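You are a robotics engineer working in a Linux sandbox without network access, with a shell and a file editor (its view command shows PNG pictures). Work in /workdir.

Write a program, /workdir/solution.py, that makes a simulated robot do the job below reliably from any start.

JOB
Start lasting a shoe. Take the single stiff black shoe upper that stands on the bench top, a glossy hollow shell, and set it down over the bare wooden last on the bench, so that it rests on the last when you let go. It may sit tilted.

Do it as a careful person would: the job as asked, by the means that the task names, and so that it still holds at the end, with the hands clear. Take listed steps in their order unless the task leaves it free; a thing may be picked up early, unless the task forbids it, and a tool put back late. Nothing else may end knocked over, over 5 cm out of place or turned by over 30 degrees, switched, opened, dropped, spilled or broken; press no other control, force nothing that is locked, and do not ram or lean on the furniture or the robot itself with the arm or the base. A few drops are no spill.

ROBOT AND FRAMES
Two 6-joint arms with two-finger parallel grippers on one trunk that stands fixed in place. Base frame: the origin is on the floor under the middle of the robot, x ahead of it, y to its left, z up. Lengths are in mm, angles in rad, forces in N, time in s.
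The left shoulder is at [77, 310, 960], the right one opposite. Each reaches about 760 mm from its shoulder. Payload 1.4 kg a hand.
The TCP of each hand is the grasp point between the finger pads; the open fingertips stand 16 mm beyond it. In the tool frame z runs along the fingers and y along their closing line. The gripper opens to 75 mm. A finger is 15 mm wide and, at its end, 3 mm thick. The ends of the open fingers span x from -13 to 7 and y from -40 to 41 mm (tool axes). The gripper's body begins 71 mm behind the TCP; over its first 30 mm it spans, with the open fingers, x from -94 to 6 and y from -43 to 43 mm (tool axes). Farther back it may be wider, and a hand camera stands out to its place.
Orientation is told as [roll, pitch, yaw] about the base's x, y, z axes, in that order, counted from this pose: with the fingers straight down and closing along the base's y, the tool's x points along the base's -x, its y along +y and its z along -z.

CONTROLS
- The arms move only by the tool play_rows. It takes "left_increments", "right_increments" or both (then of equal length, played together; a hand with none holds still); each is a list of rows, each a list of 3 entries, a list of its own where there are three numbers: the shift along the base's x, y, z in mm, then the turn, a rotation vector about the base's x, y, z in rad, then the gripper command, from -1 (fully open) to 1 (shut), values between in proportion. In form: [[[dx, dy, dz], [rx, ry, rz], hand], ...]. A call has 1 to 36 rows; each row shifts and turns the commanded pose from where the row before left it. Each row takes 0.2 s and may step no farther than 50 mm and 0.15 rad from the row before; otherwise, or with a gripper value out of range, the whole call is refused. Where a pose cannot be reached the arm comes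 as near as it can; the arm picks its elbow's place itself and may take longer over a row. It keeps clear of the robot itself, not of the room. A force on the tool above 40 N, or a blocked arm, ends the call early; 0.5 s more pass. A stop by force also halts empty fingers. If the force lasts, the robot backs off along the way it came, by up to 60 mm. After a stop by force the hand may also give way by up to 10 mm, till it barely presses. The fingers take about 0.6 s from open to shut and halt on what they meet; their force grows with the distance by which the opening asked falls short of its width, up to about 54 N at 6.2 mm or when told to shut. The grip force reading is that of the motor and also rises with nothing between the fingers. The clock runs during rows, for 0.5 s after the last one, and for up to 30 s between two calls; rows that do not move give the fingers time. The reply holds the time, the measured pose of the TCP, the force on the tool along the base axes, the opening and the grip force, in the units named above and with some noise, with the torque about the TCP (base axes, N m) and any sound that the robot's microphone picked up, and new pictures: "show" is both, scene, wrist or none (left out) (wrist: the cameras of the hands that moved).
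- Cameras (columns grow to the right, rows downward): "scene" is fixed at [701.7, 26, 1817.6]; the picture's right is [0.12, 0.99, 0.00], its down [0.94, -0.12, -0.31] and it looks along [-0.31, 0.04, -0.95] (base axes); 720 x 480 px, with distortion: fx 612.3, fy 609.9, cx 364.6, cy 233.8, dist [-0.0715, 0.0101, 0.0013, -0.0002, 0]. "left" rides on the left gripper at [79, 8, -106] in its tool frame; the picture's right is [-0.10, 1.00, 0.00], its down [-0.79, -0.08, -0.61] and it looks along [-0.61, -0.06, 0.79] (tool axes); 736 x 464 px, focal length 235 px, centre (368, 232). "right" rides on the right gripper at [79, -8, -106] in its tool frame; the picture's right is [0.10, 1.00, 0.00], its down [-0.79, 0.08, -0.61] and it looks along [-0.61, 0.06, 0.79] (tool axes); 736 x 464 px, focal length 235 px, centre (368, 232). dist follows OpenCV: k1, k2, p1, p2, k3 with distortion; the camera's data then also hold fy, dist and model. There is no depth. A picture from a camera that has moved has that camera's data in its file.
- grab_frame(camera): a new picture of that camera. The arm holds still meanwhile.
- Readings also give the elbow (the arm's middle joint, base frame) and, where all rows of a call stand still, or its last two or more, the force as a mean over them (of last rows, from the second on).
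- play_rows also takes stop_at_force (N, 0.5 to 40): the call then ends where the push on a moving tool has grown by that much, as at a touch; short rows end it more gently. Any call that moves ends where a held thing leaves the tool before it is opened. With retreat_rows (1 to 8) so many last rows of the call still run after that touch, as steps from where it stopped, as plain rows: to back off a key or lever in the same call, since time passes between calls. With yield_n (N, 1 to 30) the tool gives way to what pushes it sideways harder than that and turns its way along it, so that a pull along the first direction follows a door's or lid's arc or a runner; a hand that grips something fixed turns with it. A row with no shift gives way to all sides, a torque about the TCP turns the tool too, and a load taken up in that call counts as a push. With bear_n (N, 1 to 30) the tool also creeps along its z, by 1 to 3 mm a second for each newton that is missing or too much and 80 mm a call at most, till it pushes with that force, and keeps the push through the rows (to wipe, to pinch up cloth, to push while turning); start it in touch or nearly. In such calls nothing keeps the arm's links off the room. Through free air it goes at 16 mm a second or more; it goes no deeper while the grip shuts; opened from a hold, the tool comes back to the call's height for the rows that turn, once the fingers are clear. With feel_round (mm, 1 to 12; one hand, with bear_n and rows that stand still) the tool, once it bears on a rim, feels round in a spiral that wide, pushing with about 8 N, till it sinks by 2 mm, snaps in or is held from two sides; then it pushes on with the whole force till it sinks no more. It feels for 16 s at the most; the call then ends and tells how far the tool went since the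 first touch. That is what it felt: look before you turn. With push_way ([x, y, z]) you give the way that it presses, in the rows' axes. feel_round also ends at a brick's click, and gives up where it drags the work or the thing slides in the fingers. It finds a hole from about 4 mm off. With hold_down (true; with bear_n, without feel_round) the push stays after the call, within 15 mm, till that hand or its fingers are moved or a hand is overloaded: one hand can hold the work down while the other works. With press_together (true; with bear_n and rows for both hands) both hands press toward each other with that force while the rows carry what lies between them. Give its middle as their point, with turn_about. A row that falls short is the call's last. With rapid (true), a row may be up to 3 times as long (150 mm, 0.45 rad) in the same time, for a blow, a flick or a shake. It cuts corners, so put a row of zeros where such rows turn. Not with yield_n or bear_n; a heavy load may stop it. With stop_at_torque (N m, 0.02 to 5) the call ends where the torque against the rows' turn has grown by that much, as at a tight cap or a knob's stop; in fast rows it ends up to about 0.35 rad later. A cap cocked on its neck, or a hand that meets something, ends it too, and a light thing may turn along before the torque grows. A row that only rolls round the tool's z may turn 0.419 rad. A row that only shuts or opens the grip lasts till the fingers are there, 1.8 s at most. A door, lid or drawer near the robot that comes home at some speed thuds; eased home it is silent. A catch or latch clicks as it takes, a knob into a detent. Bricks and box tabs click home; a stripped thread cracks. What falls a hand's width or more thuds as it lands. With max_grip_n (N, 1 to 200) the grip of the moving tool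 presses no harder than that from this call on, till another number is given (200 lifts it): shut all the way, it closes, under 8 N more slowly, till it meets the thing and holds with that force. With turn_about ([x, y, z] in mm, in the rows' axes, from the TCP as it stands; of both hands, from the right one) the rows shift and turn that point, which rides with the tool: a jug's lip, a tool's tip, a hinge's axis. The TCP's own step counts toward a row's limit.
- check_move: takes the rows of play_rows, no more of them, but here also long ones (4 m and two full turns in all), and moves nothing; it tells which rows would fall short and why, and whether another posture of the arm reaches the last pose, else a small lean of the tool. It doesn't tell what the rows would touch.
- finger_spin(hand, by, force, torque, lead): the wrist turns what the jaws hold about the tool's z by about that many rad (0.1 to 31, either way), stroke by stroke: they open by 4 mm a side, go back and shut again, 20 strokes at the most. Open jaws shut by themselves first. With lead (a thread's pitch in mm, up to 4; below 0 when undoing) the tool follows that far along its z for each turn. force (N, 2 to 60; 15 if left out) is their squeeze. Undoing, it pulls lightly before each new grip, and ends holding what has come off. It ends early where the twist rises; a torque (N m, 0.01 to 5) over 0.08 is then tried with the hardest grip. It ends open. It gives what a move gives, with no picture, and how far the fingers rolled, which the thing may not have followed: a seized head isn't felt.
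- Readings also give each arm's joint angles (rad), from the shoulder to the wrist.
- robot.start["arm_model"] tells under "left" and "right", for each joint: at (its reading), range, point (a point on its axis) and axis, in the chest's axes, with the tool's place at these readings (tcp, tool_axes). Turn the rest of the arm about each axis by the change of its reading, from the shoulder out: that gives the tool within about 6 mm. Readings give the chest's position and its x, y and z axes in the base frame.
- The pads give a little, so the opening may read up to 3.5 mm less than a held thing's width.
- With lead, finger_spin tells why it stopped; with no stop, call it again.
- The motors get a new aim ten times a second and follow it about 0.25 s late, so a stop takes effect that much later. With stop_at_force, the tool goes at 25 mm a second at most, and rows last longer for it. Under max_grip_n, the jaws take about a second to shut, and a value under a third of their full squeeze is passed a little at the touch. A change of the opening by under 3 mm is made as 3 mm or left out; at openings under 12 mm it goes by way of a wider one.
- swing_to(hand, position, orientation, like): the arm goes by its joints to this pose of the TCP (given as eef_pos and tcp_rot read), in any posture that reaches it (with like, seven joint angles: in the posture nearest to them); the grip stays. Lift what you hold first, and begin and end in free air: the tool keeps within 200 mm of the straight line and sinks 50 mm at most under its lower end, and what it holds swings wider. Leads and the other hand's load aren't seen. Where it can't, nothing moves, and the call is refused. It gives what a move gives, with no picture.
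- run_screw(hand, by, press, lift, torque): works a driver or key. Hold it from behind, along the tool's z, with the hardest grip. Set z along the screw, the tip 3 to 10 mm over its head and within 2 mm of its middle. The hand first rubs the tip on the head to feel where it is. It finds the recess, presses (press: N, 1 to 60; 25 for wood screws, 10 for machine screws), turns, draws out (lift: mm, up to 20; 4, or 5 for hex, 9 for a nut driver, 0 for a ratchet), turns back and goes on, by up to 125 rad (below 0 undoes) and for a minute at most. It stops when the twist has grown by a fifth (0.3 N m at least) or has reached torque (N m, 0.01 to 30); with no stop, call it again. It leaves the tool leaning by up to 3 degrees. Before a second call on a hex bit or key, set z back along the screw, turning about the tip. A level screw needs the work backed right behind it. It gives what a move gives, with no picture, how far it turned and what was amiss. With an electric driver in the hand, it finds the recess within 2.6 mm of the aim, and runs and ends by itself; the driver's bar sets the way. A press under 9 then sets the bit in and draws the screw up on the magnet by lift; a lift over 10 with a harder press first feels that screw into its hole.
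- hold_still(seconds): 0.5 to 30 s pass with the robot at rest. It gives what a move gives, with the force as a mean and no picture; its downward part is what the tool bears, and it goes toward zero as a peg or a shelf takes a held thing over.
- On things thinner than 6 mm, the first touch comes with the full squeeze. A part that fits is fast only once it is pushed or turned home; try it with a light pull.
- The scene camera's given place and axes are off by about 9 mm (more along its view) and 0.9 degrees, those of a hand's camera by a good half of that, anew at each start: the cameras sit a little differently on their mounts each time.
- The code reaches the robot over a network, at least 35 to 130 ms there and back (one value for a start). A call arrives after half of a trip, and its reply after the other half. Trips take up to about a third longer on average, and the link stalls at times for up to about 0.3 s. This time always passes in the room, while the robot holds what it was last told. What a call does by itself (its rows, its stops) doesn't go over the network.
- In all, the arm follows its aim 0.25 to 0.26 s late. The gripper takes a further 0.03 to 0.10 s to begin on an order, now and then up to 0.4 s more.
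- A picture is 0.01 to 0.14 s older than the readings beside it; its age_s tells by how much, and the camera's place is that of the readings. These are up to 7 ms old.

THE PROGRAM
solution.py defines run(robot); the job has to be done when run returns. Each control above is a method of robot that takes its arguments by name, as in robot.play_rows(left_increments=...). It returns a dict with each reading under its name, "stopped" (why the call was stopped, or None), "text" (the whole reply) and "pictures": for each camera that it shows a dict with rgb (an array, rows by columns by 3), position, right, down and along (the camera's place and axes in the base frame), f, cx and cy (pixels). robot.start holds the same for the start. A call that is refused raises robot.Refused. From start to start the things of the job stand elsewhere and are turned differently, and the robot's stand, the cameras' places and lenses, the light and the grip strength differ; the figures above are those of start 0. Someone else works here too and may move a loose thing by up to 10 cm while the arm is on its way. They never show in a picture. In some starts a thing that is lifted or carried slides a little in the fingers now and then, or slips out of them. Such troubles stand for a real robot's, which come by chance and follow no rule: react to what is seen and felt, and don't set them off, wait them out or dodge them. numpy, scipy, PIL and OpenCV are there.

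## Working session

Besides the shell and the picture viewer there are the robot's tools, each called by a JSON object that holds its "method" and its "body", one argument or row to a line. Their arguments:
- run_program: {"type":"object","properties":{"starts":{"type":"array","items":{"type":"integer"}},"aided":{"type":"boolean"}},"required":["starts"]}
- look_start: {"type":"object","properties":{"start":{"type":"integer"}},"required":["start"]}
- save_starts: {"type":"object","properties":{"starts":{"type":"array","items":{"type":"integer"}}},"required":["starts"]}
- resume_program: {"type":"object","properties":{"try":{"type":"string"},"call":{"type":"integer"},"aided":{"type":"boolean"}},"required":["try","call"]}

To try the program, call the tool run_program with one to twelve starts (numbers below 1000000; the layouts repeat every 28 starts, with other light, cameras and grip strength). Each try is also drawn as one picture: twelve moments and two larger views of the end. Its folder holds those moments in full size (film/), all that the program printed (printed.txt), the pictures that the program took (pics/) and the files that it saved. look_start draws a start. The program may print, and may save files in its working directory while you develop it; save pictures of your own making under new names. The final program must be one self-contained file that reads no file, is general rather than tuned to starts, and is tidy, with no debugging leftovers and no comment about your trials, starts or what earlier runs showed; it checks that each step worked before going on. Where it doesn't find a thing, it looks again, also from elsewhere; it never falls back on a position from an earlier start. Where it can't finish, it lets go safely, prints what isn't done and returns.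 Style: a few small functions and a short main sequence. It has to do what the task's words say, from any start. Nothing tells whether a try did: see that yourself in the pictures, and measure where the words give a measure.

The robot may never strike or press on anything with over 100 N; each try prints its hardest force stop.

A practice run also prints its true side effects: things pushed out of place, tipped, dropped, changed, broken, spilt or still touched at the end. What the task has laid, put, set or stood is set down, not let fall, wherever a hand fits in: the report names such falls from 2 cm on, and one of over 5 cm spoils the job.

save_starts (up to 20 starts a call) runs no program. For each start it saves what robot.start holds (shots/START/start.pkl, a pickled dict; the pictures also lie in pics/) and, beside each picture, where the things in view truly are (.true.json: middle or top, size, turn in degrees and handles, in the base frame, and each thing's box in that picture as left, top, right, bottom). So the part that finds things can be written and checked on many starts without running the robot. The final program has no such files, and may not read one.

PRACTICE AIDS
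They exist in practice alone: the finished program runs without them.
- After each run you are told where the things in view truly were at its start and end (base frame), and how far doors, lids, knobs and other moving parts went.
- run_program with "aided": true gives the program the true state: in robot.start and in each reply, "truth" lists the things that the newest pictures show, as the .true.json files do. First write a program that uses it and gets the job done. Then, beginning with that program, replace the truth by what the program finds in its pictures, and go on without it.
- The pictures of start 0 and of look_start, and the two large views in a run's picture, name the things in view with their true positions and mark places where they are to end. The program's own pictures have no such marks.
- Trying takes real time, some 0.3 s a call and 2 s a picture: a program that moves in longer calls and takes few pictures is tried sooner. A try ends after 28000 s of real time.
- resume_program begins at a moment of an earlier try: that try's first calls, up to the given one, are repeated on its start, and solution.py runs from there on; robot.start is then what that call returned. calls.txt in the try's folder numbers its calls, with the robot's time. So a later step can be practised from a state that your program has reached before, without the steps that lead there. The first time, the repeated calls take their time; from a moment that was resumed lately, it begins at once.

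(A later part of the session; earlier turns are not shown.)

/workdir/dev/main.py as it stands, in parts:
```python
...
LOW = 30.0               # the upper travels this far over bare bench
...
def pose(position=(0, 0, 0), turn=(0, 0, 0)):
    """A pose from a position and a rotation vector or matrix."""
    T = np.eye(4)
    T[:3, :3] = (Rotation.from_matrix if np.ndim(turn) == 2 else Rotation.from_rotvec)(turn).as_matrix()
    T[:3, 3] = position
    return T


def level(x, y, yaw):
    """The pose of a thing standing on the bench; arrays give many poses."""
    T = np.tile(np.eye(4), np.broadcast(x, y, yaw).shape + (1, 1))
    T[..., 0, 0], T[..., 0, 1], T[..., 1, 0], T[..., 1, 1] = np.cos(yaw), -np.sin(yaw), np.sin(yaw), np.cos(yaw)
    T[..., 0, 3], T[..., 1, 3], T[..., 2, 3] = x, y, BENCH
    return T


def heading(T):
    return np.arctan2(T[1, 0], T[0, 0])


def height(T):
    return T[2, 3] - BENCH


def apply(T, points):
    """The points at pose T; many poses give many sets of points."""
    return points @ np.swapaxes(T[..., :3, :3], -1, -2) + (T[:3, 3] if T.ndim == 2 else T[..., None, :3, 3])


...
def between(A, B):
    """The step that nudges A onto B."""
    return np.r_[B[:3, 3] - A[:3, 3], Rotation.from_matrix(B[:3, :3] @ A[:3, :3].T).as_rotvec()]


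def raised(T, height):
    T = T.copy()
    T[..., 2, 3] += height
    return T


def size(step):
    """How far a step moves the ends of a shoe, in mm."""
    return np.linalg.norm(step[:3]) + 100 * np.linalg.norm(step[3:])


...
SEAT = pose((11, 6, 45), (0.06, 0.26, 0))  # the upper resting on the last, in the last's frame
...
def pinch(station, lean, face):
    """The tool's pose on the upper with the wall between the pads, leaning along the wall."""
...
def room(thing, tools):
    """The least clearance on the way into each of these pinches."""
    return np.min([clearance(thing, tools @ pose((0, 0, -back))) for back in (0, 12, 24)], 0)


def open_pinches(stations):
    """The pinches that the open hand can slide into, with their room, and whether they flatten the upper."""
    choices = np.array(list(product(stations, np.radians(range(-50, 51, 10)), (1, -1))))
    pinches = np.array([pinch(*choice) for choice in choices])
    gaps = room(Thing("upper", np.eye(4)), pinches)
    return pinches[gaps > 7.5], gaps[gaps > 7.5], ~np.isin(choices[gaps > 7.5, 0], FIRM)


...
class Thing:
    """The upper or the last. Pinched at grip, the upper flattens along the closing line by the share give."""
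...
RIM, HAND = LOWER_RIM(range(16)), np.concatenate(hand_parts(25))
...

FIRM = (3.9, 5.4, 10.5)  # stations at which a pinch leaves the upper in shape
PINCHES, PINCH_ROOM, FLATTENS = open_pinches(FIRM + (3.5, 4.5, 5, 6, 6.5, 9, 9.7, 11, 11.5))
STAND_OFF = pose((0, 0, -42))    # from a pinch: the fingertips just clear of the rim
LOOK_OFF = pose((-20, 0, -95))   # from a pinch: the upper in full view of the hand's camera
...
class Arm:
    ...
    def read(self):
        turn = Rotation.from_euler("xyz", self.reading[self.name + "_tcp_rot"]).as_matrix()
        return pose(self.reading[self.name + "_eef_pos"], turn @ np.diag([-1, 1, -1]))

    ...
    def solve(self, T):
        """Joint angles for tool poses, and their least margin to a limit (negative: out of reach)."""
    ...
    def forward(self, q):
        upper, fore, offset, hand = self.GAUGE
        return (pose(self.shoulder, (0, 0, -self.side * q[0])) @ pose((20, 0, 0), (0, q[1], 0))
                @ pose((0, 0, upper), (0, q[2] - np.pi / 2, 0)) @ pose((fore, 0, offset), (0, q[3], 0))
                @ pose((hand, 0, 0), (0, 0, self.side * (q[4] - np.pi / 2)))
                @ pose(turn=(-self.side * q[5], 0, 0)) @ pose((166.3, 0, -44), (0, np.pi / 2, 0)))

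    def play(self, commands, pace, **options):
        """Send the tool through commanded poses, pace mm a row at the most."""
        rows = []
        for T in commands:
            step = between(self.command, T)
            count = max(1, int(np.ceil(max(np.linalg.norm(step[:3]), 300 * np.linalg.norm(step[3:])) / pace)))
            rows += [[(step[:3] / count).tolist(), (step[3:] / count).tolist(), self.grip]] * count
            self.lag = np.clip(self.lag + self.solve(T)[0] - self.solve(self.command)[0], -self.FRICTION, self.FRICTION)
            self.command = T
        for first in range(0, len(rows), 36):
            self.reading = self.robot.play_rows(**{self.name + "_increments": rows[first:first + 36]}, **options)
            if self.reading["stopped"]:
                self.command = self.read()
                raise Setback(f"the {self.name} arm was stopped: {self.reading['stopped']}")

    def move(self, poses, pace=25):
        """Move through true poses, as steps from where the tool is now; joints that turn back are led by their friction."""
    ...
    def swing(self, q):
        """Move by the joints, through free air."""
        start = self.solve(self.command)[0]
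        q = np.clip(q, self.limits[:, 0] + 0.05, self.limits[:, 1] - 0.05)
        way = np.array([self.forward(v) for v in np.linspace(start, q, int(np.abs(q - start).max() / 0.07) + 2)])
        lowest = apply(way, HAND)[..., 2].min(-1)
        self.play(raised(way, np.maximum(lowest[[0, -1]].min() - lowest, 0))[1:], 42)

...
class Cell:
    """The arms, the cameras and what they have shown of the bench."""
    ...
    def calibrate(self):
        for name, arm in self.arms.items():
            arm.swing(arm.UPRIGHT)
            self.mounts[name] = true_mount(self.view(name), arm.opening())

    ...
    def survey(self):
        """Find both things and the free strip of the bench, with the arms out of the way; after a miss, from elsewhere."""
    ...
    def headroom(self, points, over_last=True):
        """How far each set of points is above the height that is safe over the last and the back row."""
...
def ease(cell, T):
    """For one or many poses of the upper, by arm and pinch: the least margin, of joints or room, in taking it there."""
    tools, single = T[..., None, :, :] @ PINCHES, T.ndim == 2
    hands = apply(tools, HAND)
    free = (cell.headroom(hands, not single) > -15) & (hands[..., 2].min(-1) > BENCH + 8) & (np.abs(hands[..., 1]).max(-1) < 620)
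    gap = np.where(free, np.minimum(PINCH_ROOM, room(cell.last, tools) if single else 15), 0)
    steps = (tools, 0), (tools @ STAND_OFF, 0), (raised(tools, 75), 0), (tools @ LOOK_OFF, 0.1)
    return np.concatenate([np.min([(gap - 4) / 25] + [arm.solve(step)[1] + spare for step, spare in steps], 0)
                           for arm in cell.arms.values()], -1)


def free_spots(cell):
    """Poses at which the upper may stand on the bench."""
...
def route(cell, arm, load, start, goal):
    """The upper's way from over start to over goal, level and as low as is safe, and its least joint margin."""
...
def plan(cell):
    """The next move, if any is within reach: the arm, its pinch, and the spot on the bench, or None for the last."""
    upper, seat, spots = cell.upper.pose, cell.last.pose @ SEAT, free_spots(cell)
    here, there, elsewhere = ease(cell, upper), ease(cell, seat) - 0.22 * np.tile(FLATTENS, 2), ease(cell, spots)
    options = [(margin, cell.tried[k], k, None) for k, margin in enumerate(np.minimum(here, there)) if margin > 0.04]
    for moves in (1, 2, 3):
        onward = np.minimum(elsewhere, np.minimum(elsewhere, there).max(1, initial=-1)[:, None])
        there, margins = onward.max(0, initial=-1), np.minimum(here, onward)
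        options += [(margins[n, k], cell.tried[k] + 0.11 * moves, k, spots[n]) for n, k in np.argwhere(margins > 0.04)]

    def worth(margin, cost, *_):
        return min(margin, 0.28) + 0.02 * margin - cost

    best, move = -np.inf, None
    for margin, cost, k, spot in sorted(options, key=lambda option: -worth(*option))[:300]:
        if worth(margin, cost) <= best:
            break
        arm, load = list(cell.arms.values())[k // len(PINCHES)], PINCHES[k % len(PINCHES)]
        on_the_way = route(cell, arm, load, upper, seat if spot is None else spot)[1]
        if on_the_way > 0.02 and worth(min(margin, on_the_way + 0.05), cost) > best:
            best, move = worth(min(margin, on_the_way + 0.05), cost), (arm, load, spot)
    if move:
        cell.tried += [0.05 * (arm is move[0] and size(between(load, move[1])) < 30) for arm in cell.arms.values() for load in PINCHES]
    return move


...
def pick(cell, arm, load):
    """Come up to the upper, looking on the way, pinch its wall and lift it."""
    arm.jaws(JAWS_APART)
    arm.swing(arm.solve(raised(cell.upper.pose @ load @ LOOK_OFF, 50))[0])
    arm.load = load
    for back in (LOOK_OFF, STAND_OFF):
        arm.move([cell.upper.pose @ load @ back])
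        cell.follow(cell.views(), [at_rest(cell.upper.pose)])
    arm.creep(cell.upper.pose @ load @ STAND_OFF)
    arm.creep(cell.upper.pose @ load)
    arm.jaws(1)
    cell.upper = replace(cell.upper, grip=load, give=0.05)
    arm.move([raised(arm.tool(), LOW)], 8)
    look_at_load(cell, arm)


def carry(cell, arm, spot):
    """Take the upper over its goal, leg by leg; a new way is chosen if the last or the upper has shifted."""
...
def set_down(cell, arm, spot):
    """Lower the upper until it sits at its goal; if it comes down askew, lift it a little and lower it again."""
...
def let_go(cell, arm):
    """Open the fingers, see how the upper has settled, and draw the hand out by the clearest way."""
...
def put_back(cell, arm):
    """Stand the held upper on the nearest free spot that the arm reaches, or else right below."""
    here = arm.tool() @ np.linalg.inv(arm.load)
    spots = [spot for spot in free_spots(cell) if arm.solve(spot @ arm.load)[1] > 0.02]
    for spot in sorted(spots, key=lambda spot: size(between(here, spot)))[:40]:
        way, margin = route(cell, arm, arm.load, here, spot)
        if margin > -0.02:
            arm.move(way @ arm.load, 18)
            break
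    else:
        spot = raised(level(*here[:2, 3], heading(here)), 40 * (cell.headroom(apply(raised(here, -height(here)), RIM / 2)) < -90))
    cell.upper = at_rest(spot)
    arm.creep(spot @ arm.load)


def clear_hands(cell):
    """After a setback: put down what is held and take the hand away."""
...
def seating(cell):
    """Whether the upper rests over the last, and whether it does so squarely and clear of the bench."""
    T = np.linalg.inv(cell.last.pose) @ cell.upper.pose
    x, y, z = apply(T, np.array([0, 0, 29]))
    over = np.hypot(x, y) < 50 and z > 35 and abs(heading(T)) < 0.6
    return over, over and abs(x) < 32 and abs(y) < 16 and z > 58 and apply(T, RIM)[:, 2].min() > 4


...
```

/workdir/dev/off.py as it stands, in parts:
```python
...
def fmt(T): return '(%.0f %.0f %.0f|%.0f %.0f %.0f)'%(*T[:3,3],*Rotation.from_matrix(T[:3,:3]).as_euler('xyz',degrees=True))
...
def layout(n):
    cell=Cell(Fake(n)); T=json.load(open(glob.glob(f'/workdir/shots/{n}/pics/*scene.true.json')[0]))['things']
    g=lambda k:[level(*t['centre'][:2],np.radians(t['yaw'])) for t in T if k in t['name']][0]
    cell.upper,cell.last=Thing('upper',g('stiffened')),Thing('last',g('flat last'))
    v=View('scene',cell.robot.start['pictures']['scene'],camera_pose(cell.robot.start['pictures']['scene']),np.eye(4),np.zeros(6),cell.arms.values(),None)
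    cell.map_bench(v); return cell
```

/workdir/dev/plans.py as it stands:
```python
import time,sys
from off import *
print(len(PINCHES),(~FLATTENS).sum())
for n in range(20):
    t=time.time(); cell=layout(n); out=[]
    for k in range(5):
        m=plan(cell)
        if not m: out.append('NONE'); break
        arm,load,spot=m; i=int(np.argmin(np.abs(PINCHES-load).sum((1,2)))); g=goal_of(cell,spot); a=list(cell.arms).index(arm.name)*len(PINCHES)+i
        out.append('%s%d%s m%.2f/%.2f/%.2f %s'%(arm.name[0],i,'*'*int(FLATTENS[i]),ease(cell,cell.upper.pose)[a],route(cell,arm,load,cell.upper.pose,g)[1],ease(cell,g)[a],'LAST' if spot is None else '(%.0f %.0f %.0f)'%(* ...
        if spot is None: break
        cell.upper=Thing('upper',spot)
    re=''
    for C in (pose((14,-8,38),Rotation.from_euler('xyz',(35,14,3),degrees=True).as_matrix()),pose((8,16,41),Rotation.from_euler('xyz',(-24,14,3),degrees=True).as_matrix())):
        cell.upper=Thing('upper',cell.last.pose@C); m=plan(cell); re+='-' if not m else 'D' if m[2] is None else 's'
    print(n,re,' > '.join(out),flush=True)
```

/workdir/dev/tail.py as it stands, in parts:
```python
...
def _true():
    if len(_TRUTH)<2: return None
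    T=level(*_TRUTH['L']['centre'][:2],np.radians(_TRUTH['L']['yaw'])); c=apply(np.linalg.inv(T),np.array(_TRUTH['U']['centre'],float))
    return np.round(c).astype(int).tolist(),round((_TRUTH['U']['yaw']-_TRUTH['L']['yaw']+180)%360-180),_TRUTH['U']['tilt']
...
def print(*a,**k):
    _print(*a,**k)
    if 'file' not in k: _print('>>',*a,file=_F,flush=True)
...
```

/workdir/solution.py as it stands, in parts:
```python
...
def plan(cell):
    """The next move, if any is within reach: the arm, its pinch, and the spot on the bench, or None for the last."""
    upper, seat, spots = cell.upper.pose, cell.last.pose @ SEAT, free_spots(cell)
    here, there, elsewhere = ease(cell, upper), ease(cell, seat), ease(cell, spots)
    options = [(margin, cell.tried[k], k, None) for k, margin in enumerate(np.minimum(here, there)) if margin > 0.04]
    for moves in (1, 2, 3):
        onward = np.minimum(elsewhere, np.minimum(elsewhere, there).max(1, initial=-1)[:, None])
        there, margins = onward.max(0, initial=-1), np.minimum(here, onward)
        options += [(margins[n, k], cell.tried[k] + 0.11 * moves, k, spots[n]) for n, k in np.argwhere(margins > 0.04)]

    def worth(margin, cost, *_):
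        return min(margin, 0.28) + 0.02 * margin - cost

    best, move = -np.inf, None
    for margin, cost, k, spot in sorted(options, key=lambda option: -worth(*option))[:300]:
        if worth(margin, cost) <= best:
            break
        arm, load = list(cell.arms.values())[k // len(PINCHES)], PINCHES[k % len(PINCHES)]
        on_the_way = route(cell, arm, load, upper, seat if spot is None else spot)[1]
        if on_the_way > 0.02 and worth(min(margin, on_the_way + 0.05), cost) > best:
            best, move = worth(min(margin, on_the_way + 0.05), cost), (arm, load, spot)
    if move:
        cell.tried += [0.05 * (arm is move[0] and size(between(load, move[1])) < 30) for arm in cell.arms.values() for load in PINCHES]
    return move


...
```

```bash
cd /workdir/dev && sed -n 318,570p main.py; cat off.py; nproc
```

```text
def camera_pose(picture):
    return pose(picture["position"], np.c_[picture["right"], picture["down"], picture["along"]])


def sample(image, pixels, order=0):
    return map_coordinates(image, [pixels[..., 1], pixels[..., 0]], order=order, mode="nearest")


class View:
    """A picture with its camera. The camera rides on pivot, which is off by error."""

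    def __init__(self, name, picture, pivot, mount, error, arms, wood):
        self.name, self.spread = name, np.repeat((5, 0.009) if name == "scene" else (6, 0.035), 3)
        self.focal = np.array([picture["f"], picture.get("fy", picture["f"])])
        self.centre = np.array([picture["cx"], picture["cy"]])
        self.rgb = picture["rgb"]
        if "dist" in picture:
            lens = np.r_[np.c_[np.diag(self.focal), self.centre], [[0, 0, 1]]]
            self.rgb = cv2.undistort(self.rgb, lens, np.array(picture["dist"], float))
        self.pivot, self.mount, self.error, self.camera = pivot, mount, error, nudge(pivot, error) @ mount
        self.blind = np.zeros(self.rgb.shape[:2], np.uint8)
        for part in (part for arm in arms for part in arm.parts()):
            pixels, depth = self.project(part)
            if depth.min() > 15:
                cv2.fillConvexPoly(self.blind, cv2.convexHull(pixels.astype(np.int32)), 1)
        self.blind = cv2.dilate(self.blind, np.ones((15, 15)))
        self.read_colours(wood)

    def corrected(self, error):
        view = copy(self)
        view.error, view.camera = error, nudge(self.pivot, error) @ self.mount
        return view

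    def project(self, points):
        local = (points - self.camera[:3, 3]) @ self.camera[:3, :3]
        return local[..., :2] / np.maximum(local[..., 2:], 10) * self.focal + self.centre, local[..., 2]

    def sees(self, pixels):
        inside = (pixels > 3).all(-1) & (pixels < np.array(self.blind.shape[::-1]) - 4).all(-1)
        return inside & (sample(self.blind, pixels) == 0)

    def read_colours(self, wood):
        """Maps of what looks like the upper, the last and bare bench, judged against the bench's colour, wood."""
        logs = np.log(cv2.GaussianBlur(self.rgb.astype(np.float32), (0, 0), 0.8) + 8)
        if wood is None:
            pixels = self.project(box(range(430, 640, 7), range(-400, 400, 7), (BENCH,)))[0]
            bench = logs[tuple(pixels[self.sees(pixels)].astype(int).T[::-1])]
            if len(bench) < 20:
                raise Setback("the bench is out of view")
            wood = np.median(bench[bench[:, 0] > np.percentile(bench[:, 0], 85) - 0.6], 0)
        self.wood = wood
        red, green, blue = np.moveaxis(logs - wood, -1, 0)
        yellow = green - 0.62 * red - 0.38 * blue
        self.cue = {
            "upper": np.clip(1.15 - 1.15 * np.exp(red), 0, 1) * np.clip(0.25 + (blue - red) / 0.55, 0, 1),
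            "last": np.clip(yellow / 0.05, 0, 1) * np.clip((red + 0.9) / 0.4, 0, 1) * np.clip((red - blue + 0.25) / 0.15, 0, 1)}
        bare = (np.abs(cv2.blur(yellow, (5, 5))) < 0.025) & (np.abs(red - blue) < 0.18) & (red > -0.7)
        self.bare = cv2.medianBlur(bare.astype(np.uint8), 9)

    def draw(self, thing):
        """The thing's depth picture: infinite beside it."""
        pixels, depth = self.project(thing.surface())
        corners = np.dstack([8 * pixels, depth])
        beside = np.roll(corners, -1, 1)
        quads = np.stack([corners[:-1], beside[:-1], beside[1:], corners[1:]], 2).reshape(-1, 4, 3)
        quads = quads[quads[..., 2].min(1) > 10]
        outlines, depth = np.round(quads[..., :2]).astype(np.int32), quads[..., 2].mean(1)
        image = np.full(self.blind.shape, np.inf, np.float32)
        for k in np.argsort(-depth):
            cv2.fillConvexPoly(image, outlines[k], float(depth[k]), 8, 3)
        return image

    def outline(self, thing, depths):
        """The pieces of the thing's outline in sight: middle in space and in the picture, outward normal, length."""
        name, points = thing.name, thing.surface()
        pixels, depth = self.project(points)
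        beside = np.roll(pixels, -1, 1)
        a, b = beside[1:] - pixels[:-1], pixels[1:] - beside[:-1]
        facing = np.sign(a[..., 0] * b[..., 1] - a[..., 1] * b[..., 0])
        ring, rib = np.diff(np.pad(facing, ((1, 1), (0, 0))), axis=0) != 0, facing != np.roll(facing, 1, 1)
        ends = np.r_[points[ring], points[:-1][rib]], np.r_[np.roll(points, -1, 1)[ring], points[1:][rib]]
        middle, run = (ends[0] + ends[1]) / 2, self.project(ends[1])[0] - self.project(ends[0])[0]
        pixels, depth = self.project(middle)
        length = np.linalg.norm(run, axis=1) + 1e-9
        normal = run[:, ::-1] * (1, -1) / length[:, None]
        covered = [np.isfinite(sample(depths[name], pixels + s * normal)).astype(int) for s in (-2, 2)]
        normal *= (covered[0] - covered[1])[:, None]
        keep = normal.any(1) & (length > 0.5) & (depth > 18) & self.sees(pixels)
        for other in set(depths) - {name}:
            for s in (-3, 3):
                keep &= sample(depths[other], pixels + s * normal) > depth
        return middle[keep], pixels[keep], normal[keep], length[keep]

    def edges(self, cue, pixels, normal, reach):
        """How far along each normal the cue falls off, and how clearly."""
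        half = max(2, reach // 5)
        steps = np.arange(-reach - half, reach + half + 1)
        line, along = pixels[:, None] + steps[:, None] * normal[:, None], (normal[:, ::-1] * (1, -1))[:, None]
        profile = np.mean([sample(cue, line + s * along, 1) for s in (-1.5, 0, 1.5)], 0)
        drop = sum(np.roll(profile, s, 1) - np.roll(profile, -s, 1) for s in range(1, half + 1))[:, half:-half] / half
        steps = steps[half:-half]
        best = np.clip(np.argmax(drop * np.exp(-0.7 * (steps / reach) ** 2), 1), 1, len(steps) - 2)
        before, peak, after = (drop[np.arange(len(best)), best + s] for s in (-1, 0, 1))
        return steps[best] + np.clip((after - before) / np.maximum(4 * peak - 2 * before - 2 * after, 1e-3), -0.5, 0.5), peak

    def slope(self, points, normal):
        """Pixels moved along the normals for each mm that the points move."""
        local = (points - self.camera[:3, 3]) @ self.camera[:3, :3]
        scaled = normal * self.focal / local[:, 2:]
        return np.c_[scaled, -(scaled * local[:, :2]).sum(1) / local[:, 2]] @ self.camera[:3, :3].T

    def match(self, thing, reach):
        """Slide the thing's silhouette over the picture: the best score, and the thing moved on the bench to match."""
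        mask = np.isfinite(self.draw(thing))[::2, ::2].astype(np.float32)
        band = cv2.dilate(mask, np.ones((9, 9))) - mask
        if mask.sum() < 30:
            return 0.0, thing
        x, y, w, h = cv2.boundingRect((mask + band).astype(np.uint8))
        score, r = 0, reach // 2
        for part, image in ((mask, self.cue[thing.name] - 0.5), (band, 0.5 - np.maximum(*self.cue.values()))):
            image = np.pad(np.where(self.blind, 0, image)[::2, ::2], r).astype(np.float32)
            score = score + cv2.matchTemplate(image[y:y + h + 2 * r, x:x + w + 2 * r], part[y:y + h, x:x + w] / part.sum(), cv2.TM_CCORR)
        _, best, _, at = cv2.minMaxLoc(score)
        middle = thing.pose[:3, 3] + (0, 0, 30)
        pixel = self.project(middle)[0] + 2 * (np.array(at) - r)
        ray = self.camera[:3, :3] @ np.r_[(pixel - self.centre) / self.focal, 1]
        shift = self.camera[:3, 3] + ray * (middle[2] - self.camera[2, 3]) / min(ray[2], -0.05) - middle
        return best, replace(thing, pose=pose(shift * (1, 1, 0)) @ thing.pose)


# How far a thing may be off: its shift, turn and give.
STANDING = np.array([15, 15, 0.7, 0.006, 0.006, 0.15, 0.1])
LOOSE = np.array([12, 12, 12, 0.1, 0.1, 0.1, 0.1])


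def variance(*spreads):
    return np.diag(np.concatenate(spreads) ** 2)


def true_mount(view, opening):
    """Where a hand's camera sits on its tool, told by the outline of the fingers before the pale wall."""
    grey = np.log(cv2.GaussianBlur(view.rgb.mean(2), (0, 0), 0.8) + 8)
    dark = np.clip((np.percentile(grey, 80) - grey) / 0.9, 0, 1)
    sides = np.array([(1, 1, 1), (1, -1, 1)])[:, None, None]
    points, ahead = (apply(view.pivot, (sides * (FINGER[:-1] + t[:, None, None] * np.diff(FINGER, axis=0) + (0, opening / 2, 0))
                                        ).reshape(-1, 3)) for t in np.linspace(0.15, 0.85, 5) + [[0], [0.01]])
    error, side = np.zeros(6), np.repeat((1, -1), len(points) // 2)[:, None]
    for reach in (16, 16, 10, 6, 4):
        pixels = view.project(points)[0]
        run = view.project(ahead)[0] - pixels
        normal = side * run[:, ::-1] * (1, -1) / np.linalg.norm(run, axis=1, keepdims=True)
        off, clear = view.edges(dark, pixels, normal, reach)
        slope, weight = view.slope(points, normal), np.clip(clear / 0.3, 0, 1) ** 2 / (1 + (off / (0.3 * reach)) ** 2)
        error = error - np.r_[np.linalg.solve(slope.T * weight @ slope + 0.3 * np.eye(3), slope.T * weight @ off + 0.3 * error[:3]), 0, 0, 0]
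        view = view.corrected(error)
    return np.linalg.inv(view.pivot) @ view.camera


@dataclass
class Fit:
    """The things and the cameras' errors that explain some views."""

    things: list
    errors: np.ndarray
    doubt: np.ndarray     # their covariance
    matched: np.ndarray   # mm of outline, by thing and view
    in_sight: np.ndarray

    def share(self, n):
        """How much of a thing's outline matches in its worst view; short stretches count for little."""
        return ((self.matched[n] + 100) / (self.in_sight[n] + 100)).min()

    def or_better(self, other, n):
        return other if other.matched[n].sum() > self.matched[n].sum() + 40 else self


def fit(views, things, doubt, reaches=(20, 20, 14, 10, 7, 5, 4, 4)):
    """Fit the things, and the cameras' errors, to the edges in the views; doubt is their covariance beforehand."""
    guesses, split = things, 7 * len(things)
    prior = np.linalg.inv(doubt)
    total, support = np.zeros(len(prior)), np.zeros((2, len(things), len(views)))
    errors = first = np.array([view.error for view in views])
    for reach in reaches:
        matrix, vector = prior, -prior @ total
        for v, view in enumerate(views):
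            view = view.corrected(errors[v])
            depths = {thing.name: view.draw(thing) for thing in things}
            for n, thing in enumerate(things):
                points, pixels, normal, length = view.outline(thing, depths)
                per_mm = view.focal[0] / view.project(points)[1]
                grain = np.maximum(0.8 * per_mm, 1)  # pixels to a step of the search: close edges are sought farther
                off, clear = view.edges(view.cue[thing.name], pixels, normal * grain[:, None], reach)
                slope, noise = view.slope(points, normal / grain[:, None]), np.hypot(1, per_mm) / grain
                weight = np.clip(clear / 0.3, 0, 1) ** 2 * length / grain / 20 / noise**2 / (1 + (off / (0.3 * reach)) ** 2)
                rows = np.zeros((len(points), len(prior)))
                rows[:, 7 * n:7 * n + 7] = np.c_[slope, np.cross(points - thing.pose[:3, 3], slope),
                                                 (slope * thing.flattening(points)).sum(1) / (1 - thing.give)]
                rows[:, split + 6 * v:split + 6 * v + 6] = -np.c_[slope, np.cross(points - view.pivot[:3, 3], slope)]
                matrix, vector = matrix + rows.T @ (rows * weight[:, None]), vector + rows.T @ (weight * off)
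                support[:, n, v] = (length / per_mm)[(np.abs(off) < 1.8 * noise) & (clear > 0.15)].sum(), (length / per_mm).sum()
        total += np.linalg.solve(matrix, vector)
        things = [replace(thing, pose=nudge(thing.pose, step[:6]), give=np.clip(thing.give + step[6], 0, 0.6))
                  for thing, step in zip(guesses, total[:split].reshape(-1, 7))]
        errors = first + total[split:].reshape(-1, 6)
    return Fit(things, errors, np.linalg.inv(matrix), *support)


def search(views, name):
    """Seek a thing standing anywhere on the bench, in one view after the other; None if it is in none."""
    for view in views:
        xs, pitch = ((520,), 180) if view.name == "scene" else (range(400, 700, 70), 70)
        reach = 2 * int(0.36 * pitch * view.focal[0] / (view.camera[2, 3] - BENCH))
        guesses = level(*box(xs, range(-450, 451, pitch), np.arange(24) * np.pi / 12).T)
        tried, best = [], (0, None)
        for _, thing in sorted((view.match(Thing(name, T), reach) for T in guesses), key=lambda match: -match[0]):
            if len(tried) < 6 and all(size(between(thing.pose, T)) > 60 for T in tried):
                tried.append(thing.pose)
                found = fit([view], [thing], variance(STANDING, view.spread), (10, 7, 5, 4, 4))
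                matched, in_sight = found.matched.sum(), found.in_sight.sum()
                score = view.corrected(found.errors[0]).match(found.things[0], 2)[0] + matched / (in_sight + 100)
                if matched > max(250, 0.68 * in_sight) and score > best[0]:
                    best = score, found.things[0]
        if best[1]:
            return best[1]


def at_rest(T):
    """The loose upper at about this pose: flat on the bench if it is that low."""
    return Thing("upper", level(*T[:2, 3], heading(T)) if height(T) < 6 else T)


def leanings(T):
    """The ways in which the upper may lie on the last or lean against it, over the place and heading of T."""
    for pitch, roll in product((0.22, -0.15), (0, 0.65, -0.4)):
        turn = Rotation.from_euler("xyz", (roll, pitch, 0)).as_matrix()
        yield Thing("upper", level(*T[:2, 3], heading(T)) @ pose((50 * pitch, -25 * roll, 24 + 70 * pitch + 9 * abs(roll)), turn))


# ---------------------------------------------------------------- what is known

class Cell:
    """The arms, the cameras and what they have shown of the bench."""

    def __init__(self, robot):
        self.robot, self.arms = robot, {name: Arm(robot, name) for name in SIDE}
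        self.told = {"scene": np.eye(4)} | {name: np.linalg.inv(arm.read()) @ camera_pose(robot.start["pictures"][name])
                                            for name, arm in self.arms.items()}
        self.mounts = dict(self.told)  # each camera's pose on its pivot, as told and as found
        self.errors = {"scene": np.zeros(6)} | {name: arm.error for name, arm in self.arms.items()}
        self.wood = {}  # the bench's colour in each camera, as seen at the latest survey
        self.upper = self.last = None
        self.pivots = self.doubt = None  # at the latest fit: the cameras' pivots, the covariance of the last and the errors
        self.misses = 0  # surveys that have failed in a row
import pickle,glob,cv2,numpy as np, main as M
from main import *
def fmt(T): return '(%.0f %.0f %.0f|%.0f %.0f %.0f)'%(*T[:3,3],*Rotation.from_matrix(T[:3,:3]).as_euler('xyz',degrees=True))
def load(run): return {e['n']:e for e in pickle.load(open(glob.glob('/workdir/runs/*'+run+'/fits.pkl')[-1],'rb'))}
def views(e):
    out=[]
    for d in e['views']:
        v=View.__new__(View); v.name=d['name']; v.spread=np.repeat((5, 0.009) if v.name == "scene" else (6, 0.035), 3)
        v.focal,v.centre,v.pivot,v.mount,v.error=d['focal'],d['centre'],d['pivot'],d['mount'],d['error']
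        v.rgb=cv2.imdecode(d['png'],1); v.blind=np.unpackbits(d['blind'])[:np.prod(d['shape'])].reshape(d['shape']); v.camera=nudge(v.pivot,v.error)@v.mount
        v.read_colours(d.get('wood')); out.append(v)
    return out
def things(e,k='after'): return [Thing(**t) for t in e[k]]
def true_rel(e):
    L,U=e['truth']['L'],e['truth']['U']; T=level(*L['centre'][:2],np.radians(L['yaw']))
    return apply(np.linalg.inv(T),np.array(U['centre'],float)).round(),(U['yaw']-L['yaw']+180)%360-180,U['tilt']
def overlay(view,things,dot=1):
    im=(255*(view.rgb/255.)**0.6).astype(np.uint8)
    depths={t.name:view.draw(t) for t in things}
    for t in things:
        for p in view.outline(t,depths)[1]: cv2.circle(im,tuple(int(v) for v in np.round(p)),dot,(255,0,0) if t.name=='upper' else (0,255,0),-1)
    out=np.zeros((480,736,3),np.uint8); h,w=min(480,im.shape[0]),min(736,im.shape[1]); out[:h,:w]=im[:h,:w]
    return out
import json
class Fake:
    def __init__(s,n): s.start=pickle.load(open(f'/workdir/shots/{n}/start.pkl','rb'))
def layout(n):
    cell=Cell(Fake(n)); T=json.load(open(glob.glob(f'/workdir/shots/{n}/pics/*scene.true.json')[0]))['things']
    g=lambda k:[level(*t['centre'][:2],np.radians(t['yaw'])) for t in T if k in t['name']][0]
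    cell.upper,cell.last=Thing('upper',g('stiffened')),Thing('last',g('flat last'))
    v=View('scene',cell.robot.start['pictures']['scene'],camera_pose(cell.robot.start['pictures']['scene']),np.eye(4),np.zeros(6),cell.arms.values(),None)
    cell.map_bench(v); return cell
2
```

View /workdir/start0/pics/000_scene.png

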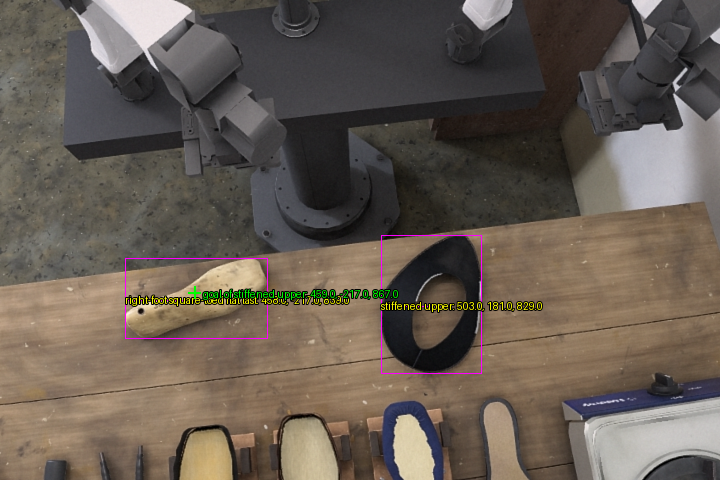

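```bash
cd /workdir/dev && cp main.py v4.py && python3 - <<'E'
import re
s=open('main.py').read()
s=s.replace("steps = (tools, 0), (tools @ STAND_OFF, 0), (raised(tools, 75), 0), (tools @ LOOK_OFF, 0.1)","steps = (tools, 0), (tools @ STAND_OFF, 0.03), (raised(tools, 50), 0), (tools @ LOOK_OFF, 0.3)")
s=s.replace("""    here, there, elsewhere = ease(cell, upper), ease(cell, seat) - 0.22 * np.tile(FLATTENS, 2), ease(cell, spots)
""","""    here, there, elsewhere = ease(cell, upper), ease(cell, seat), ease(cell, spots)
    there = np.where(np.tile(FLATTENS, 2), np.minimum(there, 0.04 + there / 20), there)
""")
open('main.py','w').write(s)
E
time python3 plans.py
```

```text
73 21
0 DD l14 m0.21/0.20/0.21 LAST
1 DD l63* m0.27/0.40/0.27 (545 120 105) > l48* m0.27/0.43/0.27 (545 120 -135) > r13 m0.26/0.29/0.26 LAST
2 DD l69* m0.25/0.37/0.25 (540 40 75) > l15 m0.26/0.30/0.26 (540 0 150) > r19 m0.25/0.33/0.25 LAST
3 DD l13 m0.26/0.44/0.26 LAST
4 -D r21* m0.19/0.67/0.19 LAST
5 sD l16 m0.29/0.34/0.29 LAST
6 sD l63* m0.26/0.26/0.22 (515 40 15) > r6 m0.23/0.30/0.23 LAST
7 DD l16 m0.29/0.36/0.29 (550 0 135) > r16 m0.29/0.39/0.29 LAST
8 DD l12 m0.29/0.50/0.29 (490 80 -135) > r12 m0.29/0.51/0.29 LAST
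9 -D r53* m0.20/0.22/0.20 (575 -40 150) > r20 m0.19/0.22/0.19 LAST
10 DD l13 m0.26/0.35/0.26 LAST
11 DD r26* m0.24/0.34/0.24 (520 80 -30) > r4 m0.28/0.35/0.28 LAST
12 DD l67* m0.28/0.42/0.28 (495 160 135) > l15 m0.26/0.24/0.26 LAST
13 DD l7 m0.31/0.35/0.31 (530 120 -45) > r2 m0.28/0.30/0.24 LAST
14 -D l70* m0.16/0.32/0.16 (545 160 90) > l15 m0.26/0.35/0.26 (545 120 135) > l12 m0.29/0.54/0.29 (545 120 135) > l46* m0.25/0.28/0.25 (545 120 135) > l48* m0.27/0.86/0.27 (545 120 135)
15 sD l11 m0.31/0.52/0.31 (455 80 -135) > r11 m0.31/0.40/0.31 LAST
16 DD l63* m0.27/0.34/0.27 (470 120 105) > l47* m0.30/0.55/0.30 (500 80 -165) > r16 m0.29/0.39/0.29 LAST
17 DD r1 m0.30/0.38/0.30 LAST
18 -D l71* m0.18/0.33/0.18 (500 40 45) > r0 m0.20/0.34/0.20 LAST
19 sD l10 m0.32/0.67/0.32 (490 120 -135) > r12 m0.29/0.31/0.29 LAST
real	0m30.881s
user	0m29.027s
sys	0m2.080s
```

```bash
cd /workdir/dev && cat > p14.py <<'E'
from off import *
import sys
for n in map(int,sys.argv[1:]):
    cell=layout(n); seat=cell.last.pose@SEAT; print(n,'last',fmt(cell.last.pose),'upper',fmt(cell.upper.pose),cell.near,cell.far)
    there=ease(cell,seat); spots=free_spots(cell); el=ease(cell,spots); print(len(spots))
    for k in np.where(there>0.02)[0]:
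        arm=list(cell.arms.values())[k//len(PINCHES)]; load=PINCHES[k%len(PINCHES)]
        good=np.argsort(-el[:,k])[:6]
        print(arm.name,k%len(PINCHES),int(FLATTENS[k%len(PINCHES)]),'%.2f'%there[k],[(fmt(spots[g])[:8]+' %.0f'%np.degrees(heading(spots[g])),round(el[g,k],2),round(route(cell,arm,load,spots[g],seat)[1],2)) for g in good[:3]])
E
python3 p14.py 14 4 | cut -c1-250
```

```text
14 last (578 -142 800|0 0 129) upper (548 146 800|0 0 -5) 445 755
425
left 12 0 0.04 [('(605 400 -105', np.float64(0.29), np.float64(-0.32)), ('(605 400 -120', np.float64(0.29), np.float64(-0.32)), ('(605 400 -135', np.float64(0.29), np.float64(-0.32))]
left 13 0 0.25 [('(545 400 -135', np.float64(0.26), np.float64(-0.06)), ('(545 400 -120', np.float64(0.26), np.float64(-0.06)), ('(545 400 -105', np.float64(0.26), np.float64(-0.06))]
left 14 0 0.21 [('(605 400 -120', np.float64(0.21), np.float64(0.01)), ('(605 400 -135', np.float64(0.21), np.float64(0.01)), ('(605 400 -150', np.float64(0.21), np.float64(0.01))]
left 15 0 0.18 [('(605 400 -150', np.float64(0.26), np.float64(-0.17)), ('(605 360 135', np.float64(0.26), np.float64(-0.17)), ('(605 400 120', np.float64(0.26), np.float64(-0.17))]
left 41 1 0.10 [('(605 400 -105', np.float64(0.28), np.float64(-0.24)), ('(605 400 -120', np.float64(0.28), np.float64(-0.24)), ('(605 400 -90', np.float64(0.28), np.float64(-0.24))]
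left 47 1 0.03 [('(575 400 -105', np.float64(0.3), np.float64(-0.32)), ('(605 360 -105', np.float64(0.3), np.float64(-0.32)), ('(545 400 -135', np.float64(0.3), np.float64(-0.32))]
left 48 1 0.22 [('(605 400 -120', np.float64(0.27), np.float64(-0.09)), ('(605 400 -135', np.float64(0.27), np.float64(-0.09)), ('(605 400 -150', np.float64(0.27), np.float64(-0.09))]
left 52 1 0.04 [('(605 400 -120', np.float64(0.23), np.float64(-0.31)), ('(605 400 -135', np.float64(0.23), np.float64(-0.31)), ('(605 400 -105', np.float64(0.23), np.float64(-0.31))]
left 53 1 0.20 [('(605 400 -120', np.float64(0.2), np.float64(-0.1)), ('(605 400 -135', np.float64(0.2), np.float64(-0.1)), ('(605 400 135', np.float64(0.2), np.float64(-0.1))]
left 58 1 0.17 [('(605 400 -105', np.float64(0.17), np.float64(-0.06)), ('(605 400 -120', np.float64(0.17), np.float64(-0.06)), ('(605 400 -135', np.float64(0.17), np.float64(-0.06))]
left 59 1 0.16 [('(605 400 -120', np.float64(0.24), np.float64(-0.18)), ('(605 360 135', np.float64(0.24), np.float64(-0.18)), ('(605 360 -150', np.float64(0.24), np.float64(-0.18))]
left 60 1 0.03 [('(605 400 135', np.float64(0.27), np.float64(-0.34)), ('(605 400 -150', np.float64(0.27), np.float64(-0.34)), ('(575 400 -135', np.float64(0.27), np.float64(-0.34))]
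left 65 1 0.23 [('(605 400 -135', np.float64(0.23), np.float64(-0.04)), ('(605 400 -150', np.float64(0.23), np.float64(-0.04)), ('(605 400 135', np.float64(0.23), np.float64(-0.04))]
left 66 1 0.09 [('(605 400 135', np.float64(0.26), np.float64(-0.26)), ('(605 360 135', np.float64(0.26), np.float64(-0.26)), ('(605 400 105', np.float64(0.26), np.float64(-0.26))]
right 14 0 0.21 [('(545 120 -165', np.float64(0.21), np.float64(0.26)), ('(545 120 -135', np.float64(0.21), np.float64(0.21)), ('(545 120 180', np.float64(0.17), np.float64(0.19))]
right 15 0 0.26 [('(545 120 -165', np.float64(0.13), np.float64(0.15)), ('(545 120 180', np.float64(0.12), np.float64(0.14)), ('(545 120 165', np.float64(0.06), np.float64(0.09))]
right 16 0 0.29 [('(605 -40 120', np.float64(0.29), np.float64(0.51)), ('(605 -40 135', np.float64(0.29), np.float64(0.51)), ('(545 120 165', np.float64(0.04), np.float64(0.06))]
right 17 0 0.14 [('(605 -40 120', np.float64(0.14), np.float64(0.56)), ('(605 -40 135', np.float64(0.14), np.float64(0.46)), ('(545 120 150', np.float64(0.03), np.float64(0.04))]
right 18 0 0.18 [('(605 -40 120', np.float64(0.18), np.float64(0.23)), ('(545 120 180', np.float64(0.04), np.float64(0.06)), ('(605 -40 135', np.float64(0.04), np.float64(0.04))]
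right 19 0 0.25 [('(605 -40 120', np.float64(0.2), np.float64(0.2)), ('(545 120 150', np.float64(0.01), np.float64(0.02)), ('(545 120 165', np.float64(-0.0), np.float64(0.01))]
right 20 0 0.19 [('(605 -40 120', np.float64(0.11), np.float64(0.12)), ('(545 120 135', np.float64(0.06), np.float64(0.04)), ('(545 120 150', np.float64(0.02), np.float64(0.03))]
right 53 1 0.20 [('(605 -40 120', np.float64(0.2), np.float64(0.21)), ('(605 -40 135', np.float64(0.2), np.float64(0.21)), ('(575 120 -135', np.float64(0.0), np.float64(0.02))]
right 56 1 0.17 [('(605 -40 120', np.float64(0.17), np.float64(0.2)), ('(605 -40 135', np.float64(0.14), np.float64(0.17)), ('(545 120 165', np.float64(-0.39), np.float64(-0.38))]
right 57 1 0.18 [('(605 -40 120', np.float64(0.18), np.float64(0.23)), ('(605 -40 135', np.float64(0.09), np.float64(0.13)), ('(545 120 135', np.float64(-0.24), np.float64(-0.26))]
right 59 1 0.07 [('(545 120 -135', np.float64(0.06), np.float64(0.08)), ('(545 120 -165', np.float64(0.02), np.float64(0.04)), ('(545 120 180', np.float64(-0.07), np.float64(-0.05))]
right 60 1 0.27 [('(545 120 -165', np.float64(-0.07), np.float64(-0.04)), ('(545 120 180', np.float64(-0.09), np.float64(-0.07)), ('(545 120 -135', np.float64(-0.14), np.float64(-0.11))]
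right 61 1 0.18 [('(605 -40 120', np.float64(0.18), np.float64(0.36)), ('(605 -40 135', np.float64(0.18), np.float64(0.36)), ('(545 120 165', np.float64(-0.13), np.float64(-0.12))]
right 62 1 0.24 [('(605 -40 120', np.float64(0.24), np.float64(0.36)), ('(605 -40 135', np.float64(0.16), np.float64(0.16)), ('(545 120 180', np.float64(-0.15), np.float64(-0.13))]
right 63 1 0.27 [('(605 -40 120', np.float64(0.27), np.float64(0.31)), ('(605 -40 135', np.float64(0.1), np.float64(0.1)), ('(545 120 150', np.float64(-0.13), np.float64(-0.11))]
right 64 1 0.14 [('(605 -40 120', np.float64(0.14), np.float64(0.25)), ('(605 -40 135', np.float64(-0.01), np.float64(0.01)), ('(545 120 135', np.float64(-0.02), np.float64(-0.03))]
right 65 1 0.23 [('(545 120 -165', np.float64(0.23), np.float64(0.28)), ('(545 120 180', np.float64(0.23), np.float64(0.27)), ('(545 120 165', np.float64(0.2), np.float64(0.22))]
right 66 1 0.26 [('(605 -40 135', np.float64(0.26), np.float64(0.63)), ('(545 120 165', np.float64(0.16), np.float64(0.18)), ('(545 120 180', np.float64(0.15), np.float64(0.18))]
right 67 1 0.28 [('(605 -40 135', np.float64(0.28), np.float64(0.56)), ('(605 -40 120', np.float64(0.28), np.float64(0.65)), ('(545 120 150', np.float64(0.1), np.float64(0.11))]
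right 68 1 0.22 [('(605 -40 120', np.float64(0.09), np.float64(0.09)), ('(545 120 165', np.float64(0.09), np.float64(0.1)), ('(545 120 150', np.float64(0.09), np.float64(0.1))]
right 69 1 0.18 [('(545 120 135', np.float64(0.09), np.float64(0.08)), ('(545 120 150', np.float64(0.07), np.float64(0.08)), ('(605 -40 120', np.float64(-0.0), np.float64(0.01))]
right 70 1 0.13 [('(545 120 135', np.float64(0.11), np.float64(0.1)), ('(545 120 150', np.float64(0.02), np.float64(0.03)), ('(575 120 120', np.float64(-0.0), np.float64(-0.0))]
right 71 1 0.18 [('(605 -40 120', np.float64(0.18), np.float64(0.62)), ('(605 -40 135', np.float64(0.18), np.float64(0.47)), ('(545 120 135', np.float64(0.18), np.float64(0.17))]
right 72 1 0.04 [('(545 120 135', np.float64(0.15), np.float64(0.16)), ('(545 120 150', np.float64(0.15), np.float64(0.18)), ('(575 120 135', np.float64(0.02), np.float64(0.04))]
4 last (493 -157 800|0 0 35) upper (491 91 800|0 0 12) 385 680
150
left 71 1 0.06 [('(485 80  150', np.float64(0.18), np.float64(0.18)), ('(485 80  45', np.float64(0.18), np.float64(0.18)), ('(515 120 90', np.float64(0.18), np.float64(0.18))]
right 0 0 0.04 [('(515 -40 0', np.float64(0.2), np.float64(0.33)), ('(515 -40 15', np.float64(0.2), np.float64(0.34)), ('(515 -40 -15', np.float64(0.2), np.float64(0.42))]
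right 21 1 0.19 [('(515 -40 0', np.float64(0.19), np.float64(0.43)), ('(515 -40 15', np.float64(0.19), np.float64(0.43)), ('(515 -40 -15', np.float64(0.19), np.float64(0.52))]
right 70 1 0.08 [('(485 -40 60', np.float64(0.16), np.float64(0.63)), ('(485 -40 75', np.float64(0.16), np.float64(0.58)), ('(515 -40 0', np.float64(0.16), np.float64(0.63))]
```

```bash
cd /workdir/dev && python3 - <<'E'
s=open('main.py').read()
s=s.replace("""    return np.arctan2(T[1, 0], T[0, 0])
""","""    return np.arctan2(T[..., 1, 0], T[..., 0, 0])


def below(T):
    \"\"\"The pose on the bench under T.\"\"\"
    return level(T[..., 0, 3], T[..., 1, 3], heading(T))
""")
s=s.replace("level(*T[:2, 3], heading(T)) if height(T) < 6","below(T) if height(T) < 6").replace("level(*T[:2, 3], heading(T)) @ pose((50","below(T) @ pose((50")
s=s.replace("raised(level(*here[:2, 3], heading(here)), 40 * (cell.headroom(apply(raised(here, -height(here)), RIM / 2)) < -90))","raised(below(here), 40 * (cell.headroom(apply(below(here), RIM / 2)) < -90))")
s=s.replace("""    steps = (tools, 0), (tools @ STAND_OFF, 0.03), (raised(tools, 50), 0), (tools @ LOOK_OFF, 0.3)
""","""    over = raised(below(T), np.maximum(-cell.headroom(apply(below(T), np.r_[RIM, 0.6 * RIM])), LOW))
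    steps = (tools, 0), (tools @ STAND_OFF, 0.03), (over[..., None, :, :] @ PINCHES, 0), (tools @ LOOK_OFF, 0.3)
""")
s=s.replace('''def open_pinches(stations):
    """The pinches that the open hand can slide into, with their room, and whether they flatten the upper."""
    choices = np.array(list(product(stations, np.radians(range(-50, 51, 10)), (1, -1))))
    pinches = np.array([pinch(*choice) for choice in choices])
    gaps = room(Thing("upper", np.eye(4)), pinches)
    return pinches[gaps > 7.5], gaps[gaps > 7.5], ~np.isin(choices[gaps > 7.5, 0], FIRM)
''','''def open_pinches():
    """The pinches that the open hand can slide into, with their room and their give."""
    choices = np.array(list(product(GIVE, np.radians(range(-50, 51, 10)), (1, -1))))
    pinches = np.array([pinch(*choice) for choice in choices])
    gaps = room(Thing("upper", np.eye(4)), pinches)
    return pinches[gaps > 7.5], gaps[gaps > 7.5], np.array([GIVE[station] for station in choices[gaps > 7.5, 0]])
''')
s=s.replace('''FIRM = (3.9, 5.4, 10.5)  # stations at which a pinch leaves the upper in shape
PINCHES, PINCH_ROOM, FLATTENS = open_pinches(FIRM + (3.5, 4.5, 5, 6, 6.5, 9, 9.7, 11, 11.5))
''','''# Stations at which the wall may be pinched, and the share by which that flattens the upper.
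GIVE = {3.9: 0, 5.4: 0, 10.5: 0, 3.5: 0.12, 4.5: 0.3, 5: 0.3, 6: 0.3, 6.5: 0.3, 9: 0.3, 9.7: 0.12, 11: 0.2, 11.5: 0.2}
PINCHES, PINCH_ROOM, PINCH_GIVE = open_pinches()
''')
s=s.replace("""    there = np.where(np.tile(FLATTENS, 2), np.minimum(there, 0.04 + there / 20), there)
""","""    there = np.where(there > 0.04, 0.04 + (there - 0.04) / (1 + 200 * np.tile(PINCH_GIVE, 2) ** 2), there)
""")
s=s.replace("""    upper, seat, spots = cell.upper.pose, cell.last.pose @ SEAT, free_spots(cell)
""","""    upper, seat = cell.upper.pose, cell.last.pose @ SEAT
    spots = np.reshape([spot for spot in free_spots(cell) if size(between(upper, spot)) > 50], (-1, 4, 4))
""")
s=s.replace("""    arm.swing(arm.solve(raised(cell.upper.pose @ load @ LOOK_OFF, 50))[0])
    arm.load = load
    for back in (LOOK_OFF, STAND_OFF):
        arm.move([cell.upper.pose @ load @ back])
""","""    arm.swing(arm.solve(raised(cell.upper.pose @ load @ LOOK_OFF, 50))[0])
    arm.load = load
    for back in (LOOK_OFF, STAND_OFF):
        arm.move([arm.nearest(cell.upper.pose @ load @ back)])
""")
s=s.replace('''    def play(self, commands''','''    def within_limits(self, q):
        return np.clip(q, self.limits[:, 0] + 0.05, self.limits[:, 1] - 0.05)

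    def nearest(self, T):
        """T, or a pose near it that the arm can take."""
        return self.forward(self.within_limits(self.solve(T)[0]))

    def play(self, commands''')
s=s.replace('''        start = self.solve(self.command)[0]
        q = np.clip(q, self.limits[:, 0] + 0.05, self.limits[:, 1] - 0.05)
''','''        start, q = self.solve(self.command)[0], self.within_limits(q)
''')
open('main.py','w').write(s)
p=open('plans.py').read().replace("(~FLATTENS).sum()","(PINCH_GIVE==0).sum()").replace("'*'*int(FLATTENS[i])","'*'*int(PINCH_GIVE[i]*10)")
open('plans.py','w').write(p)
E
time python3 plans.py
```

```text
73 21
0 DD l14 m0.21/0.20/0.20 LAST
1 DD l63* m0.27/0.30/0.27 (545 200 120) > l47*** m0.30/0.36/0.30 (545 80 -135) > r12 m0.28/0.26/0.29 LAST
2 DD l20 m0.19/0.29/0.19 (570 0 90) > r20 m0.19/0.29/0.19 LAST
3 DD l13 m0.26/0.44/0.26 LAST
4 -D r21* m0.19/0.67/0.19 LAST
5 DD l16 m0.29/0.34/0.29 LAST
6 sD l63* m0.26/0.26/0.26 (515 40 15) > r6 m0.23/0.30/0.23 LAST
7 DD l16 m0.29/0.36/0.29 (550 0 135) > r16 m0.29/0.39/0.29 LAST
8 DD l12 m0.29/0.50/0.29 (490 80 -135) > r12 m0.29/0.51/0.29 LAST
9 -D r14 m0.21/0.21/0.21 (545 -40 135) > r20 m0.19/0.45/0.19 LAST
10 DD l13 m0.26/0.35/0.26 LAST
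11 DD r26*** m0.24/0.34/0.24 (520 80 -30) > r4 m0.28/0.35/0.28 LAST
12 DD l66** m0.26/0.35/0.26 (495 160 135) > l15 m0.26/0.24/0.24 LAST
13 DD l7 m0.31/0.35/0.31 (530 120 -45) > r2 m0.30/0.30/0.27 LAST
14 DD l22* m0.23/0.28/0.23 (545 120 -60) > l7 m0.31/0.26/0.26 (545 120 -135) > r14 m0.21/0.21/0.21 LAST
15 sD l11 m0.31/0.52/0.31 (455 80 -135) > r11 m0.31/0.40/0.31 LAST
16 DD l63* m0.27/0.42/0.27 (500 80 15) > r1 m0.30/0.39/0.30 (530 -400 -90) > r4 m0.28/0.52/0.28 LAST
17 DD r2 m0.31/0.31/0.32 LAST
18 -D l71** m0.18/0.33/0.18 (500 40 45) > r0 m0.20/0.34/0.20 LAST
19 DD l10 m0.32/0.67/0.32 (490 120 -135) > r12 m0.29/0.31/0.29 LAST
real	0m33.813s
user	0m30.933s
sys	0m2.179s
```

```bash
cd /workdir/dev && python3 - <<'E'
s=open('main.py').read()
s=s.replace("""        options += [(margins[n, k], cell.tried[k] + 0.11 * moves, k, spots[n]) for n, k in np.argwhere(margins > 0.04)]
""","""        options += [(margins[n, k], cell.tried[k] + 0.11 * moves + abs(spots[n, 1, 3]) / 10000, k, spots[n])
                    for n, k in np.argwhere(margins > 0.04)]
""")
open('main.py','w').write(s)
E
cat > exp.py <<'E'
def _rel(cell):
    T=np.linalg.inv(cell.last.pose)@cell.upper.pose
    return np.r_[T[:3,3],Rotation.from_matrix(T[:3,:3]).as_euler('xyz',degrees=True),apply(T,RIM)[:,2].min()]
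def _run(robot):
    global SEAT
    _KEEP[0]=False
    rng=np.random.default_rng(int(os.getcwd().split('start')[-1])); cell=Cell(robot); cell.calibrate(); rows=[]; pend=None
    for r in range(12):
        try:
            clear_hands(cell); cell.survey()
            if pend: rows.append(pend+[_rel(cell),_true(),seating(cell)]); pickle.dump(rows,open('rows.pkl','wb'))
            pend=None
            if len(rows)>=7: break
            SEAT=pose((rng.uniform(7,16),rng.uniform(2.5,8.5),rng.uniform(44,47)),Rotation.from_euler('xyz',(rng.uniform(0,7),rng.uniform(13.5,18.5),0),degrees=True).as_matrix())
            cell.tried[:]=0.06*rng.random(len(cell.tried))
            move=plan(cell)
            if not move: break
            arm,load,spot=move
            pick(cell,arm,load); carry(cell,arm,spot); set_down(cell,arm,spot)
            if spot is None: pend=[int(np.argmin(np.abs(PINCHES-load).sum((1,2)))),cell.upper.give,_rel(cell),_true()]
            let_go(cell,arm)
        except (Setback,robot.Refused) as e: print('Setback',e,file=_F)
E
cat main.py tail.py exp.py > ../solution.py
```

```text
(no output)
```

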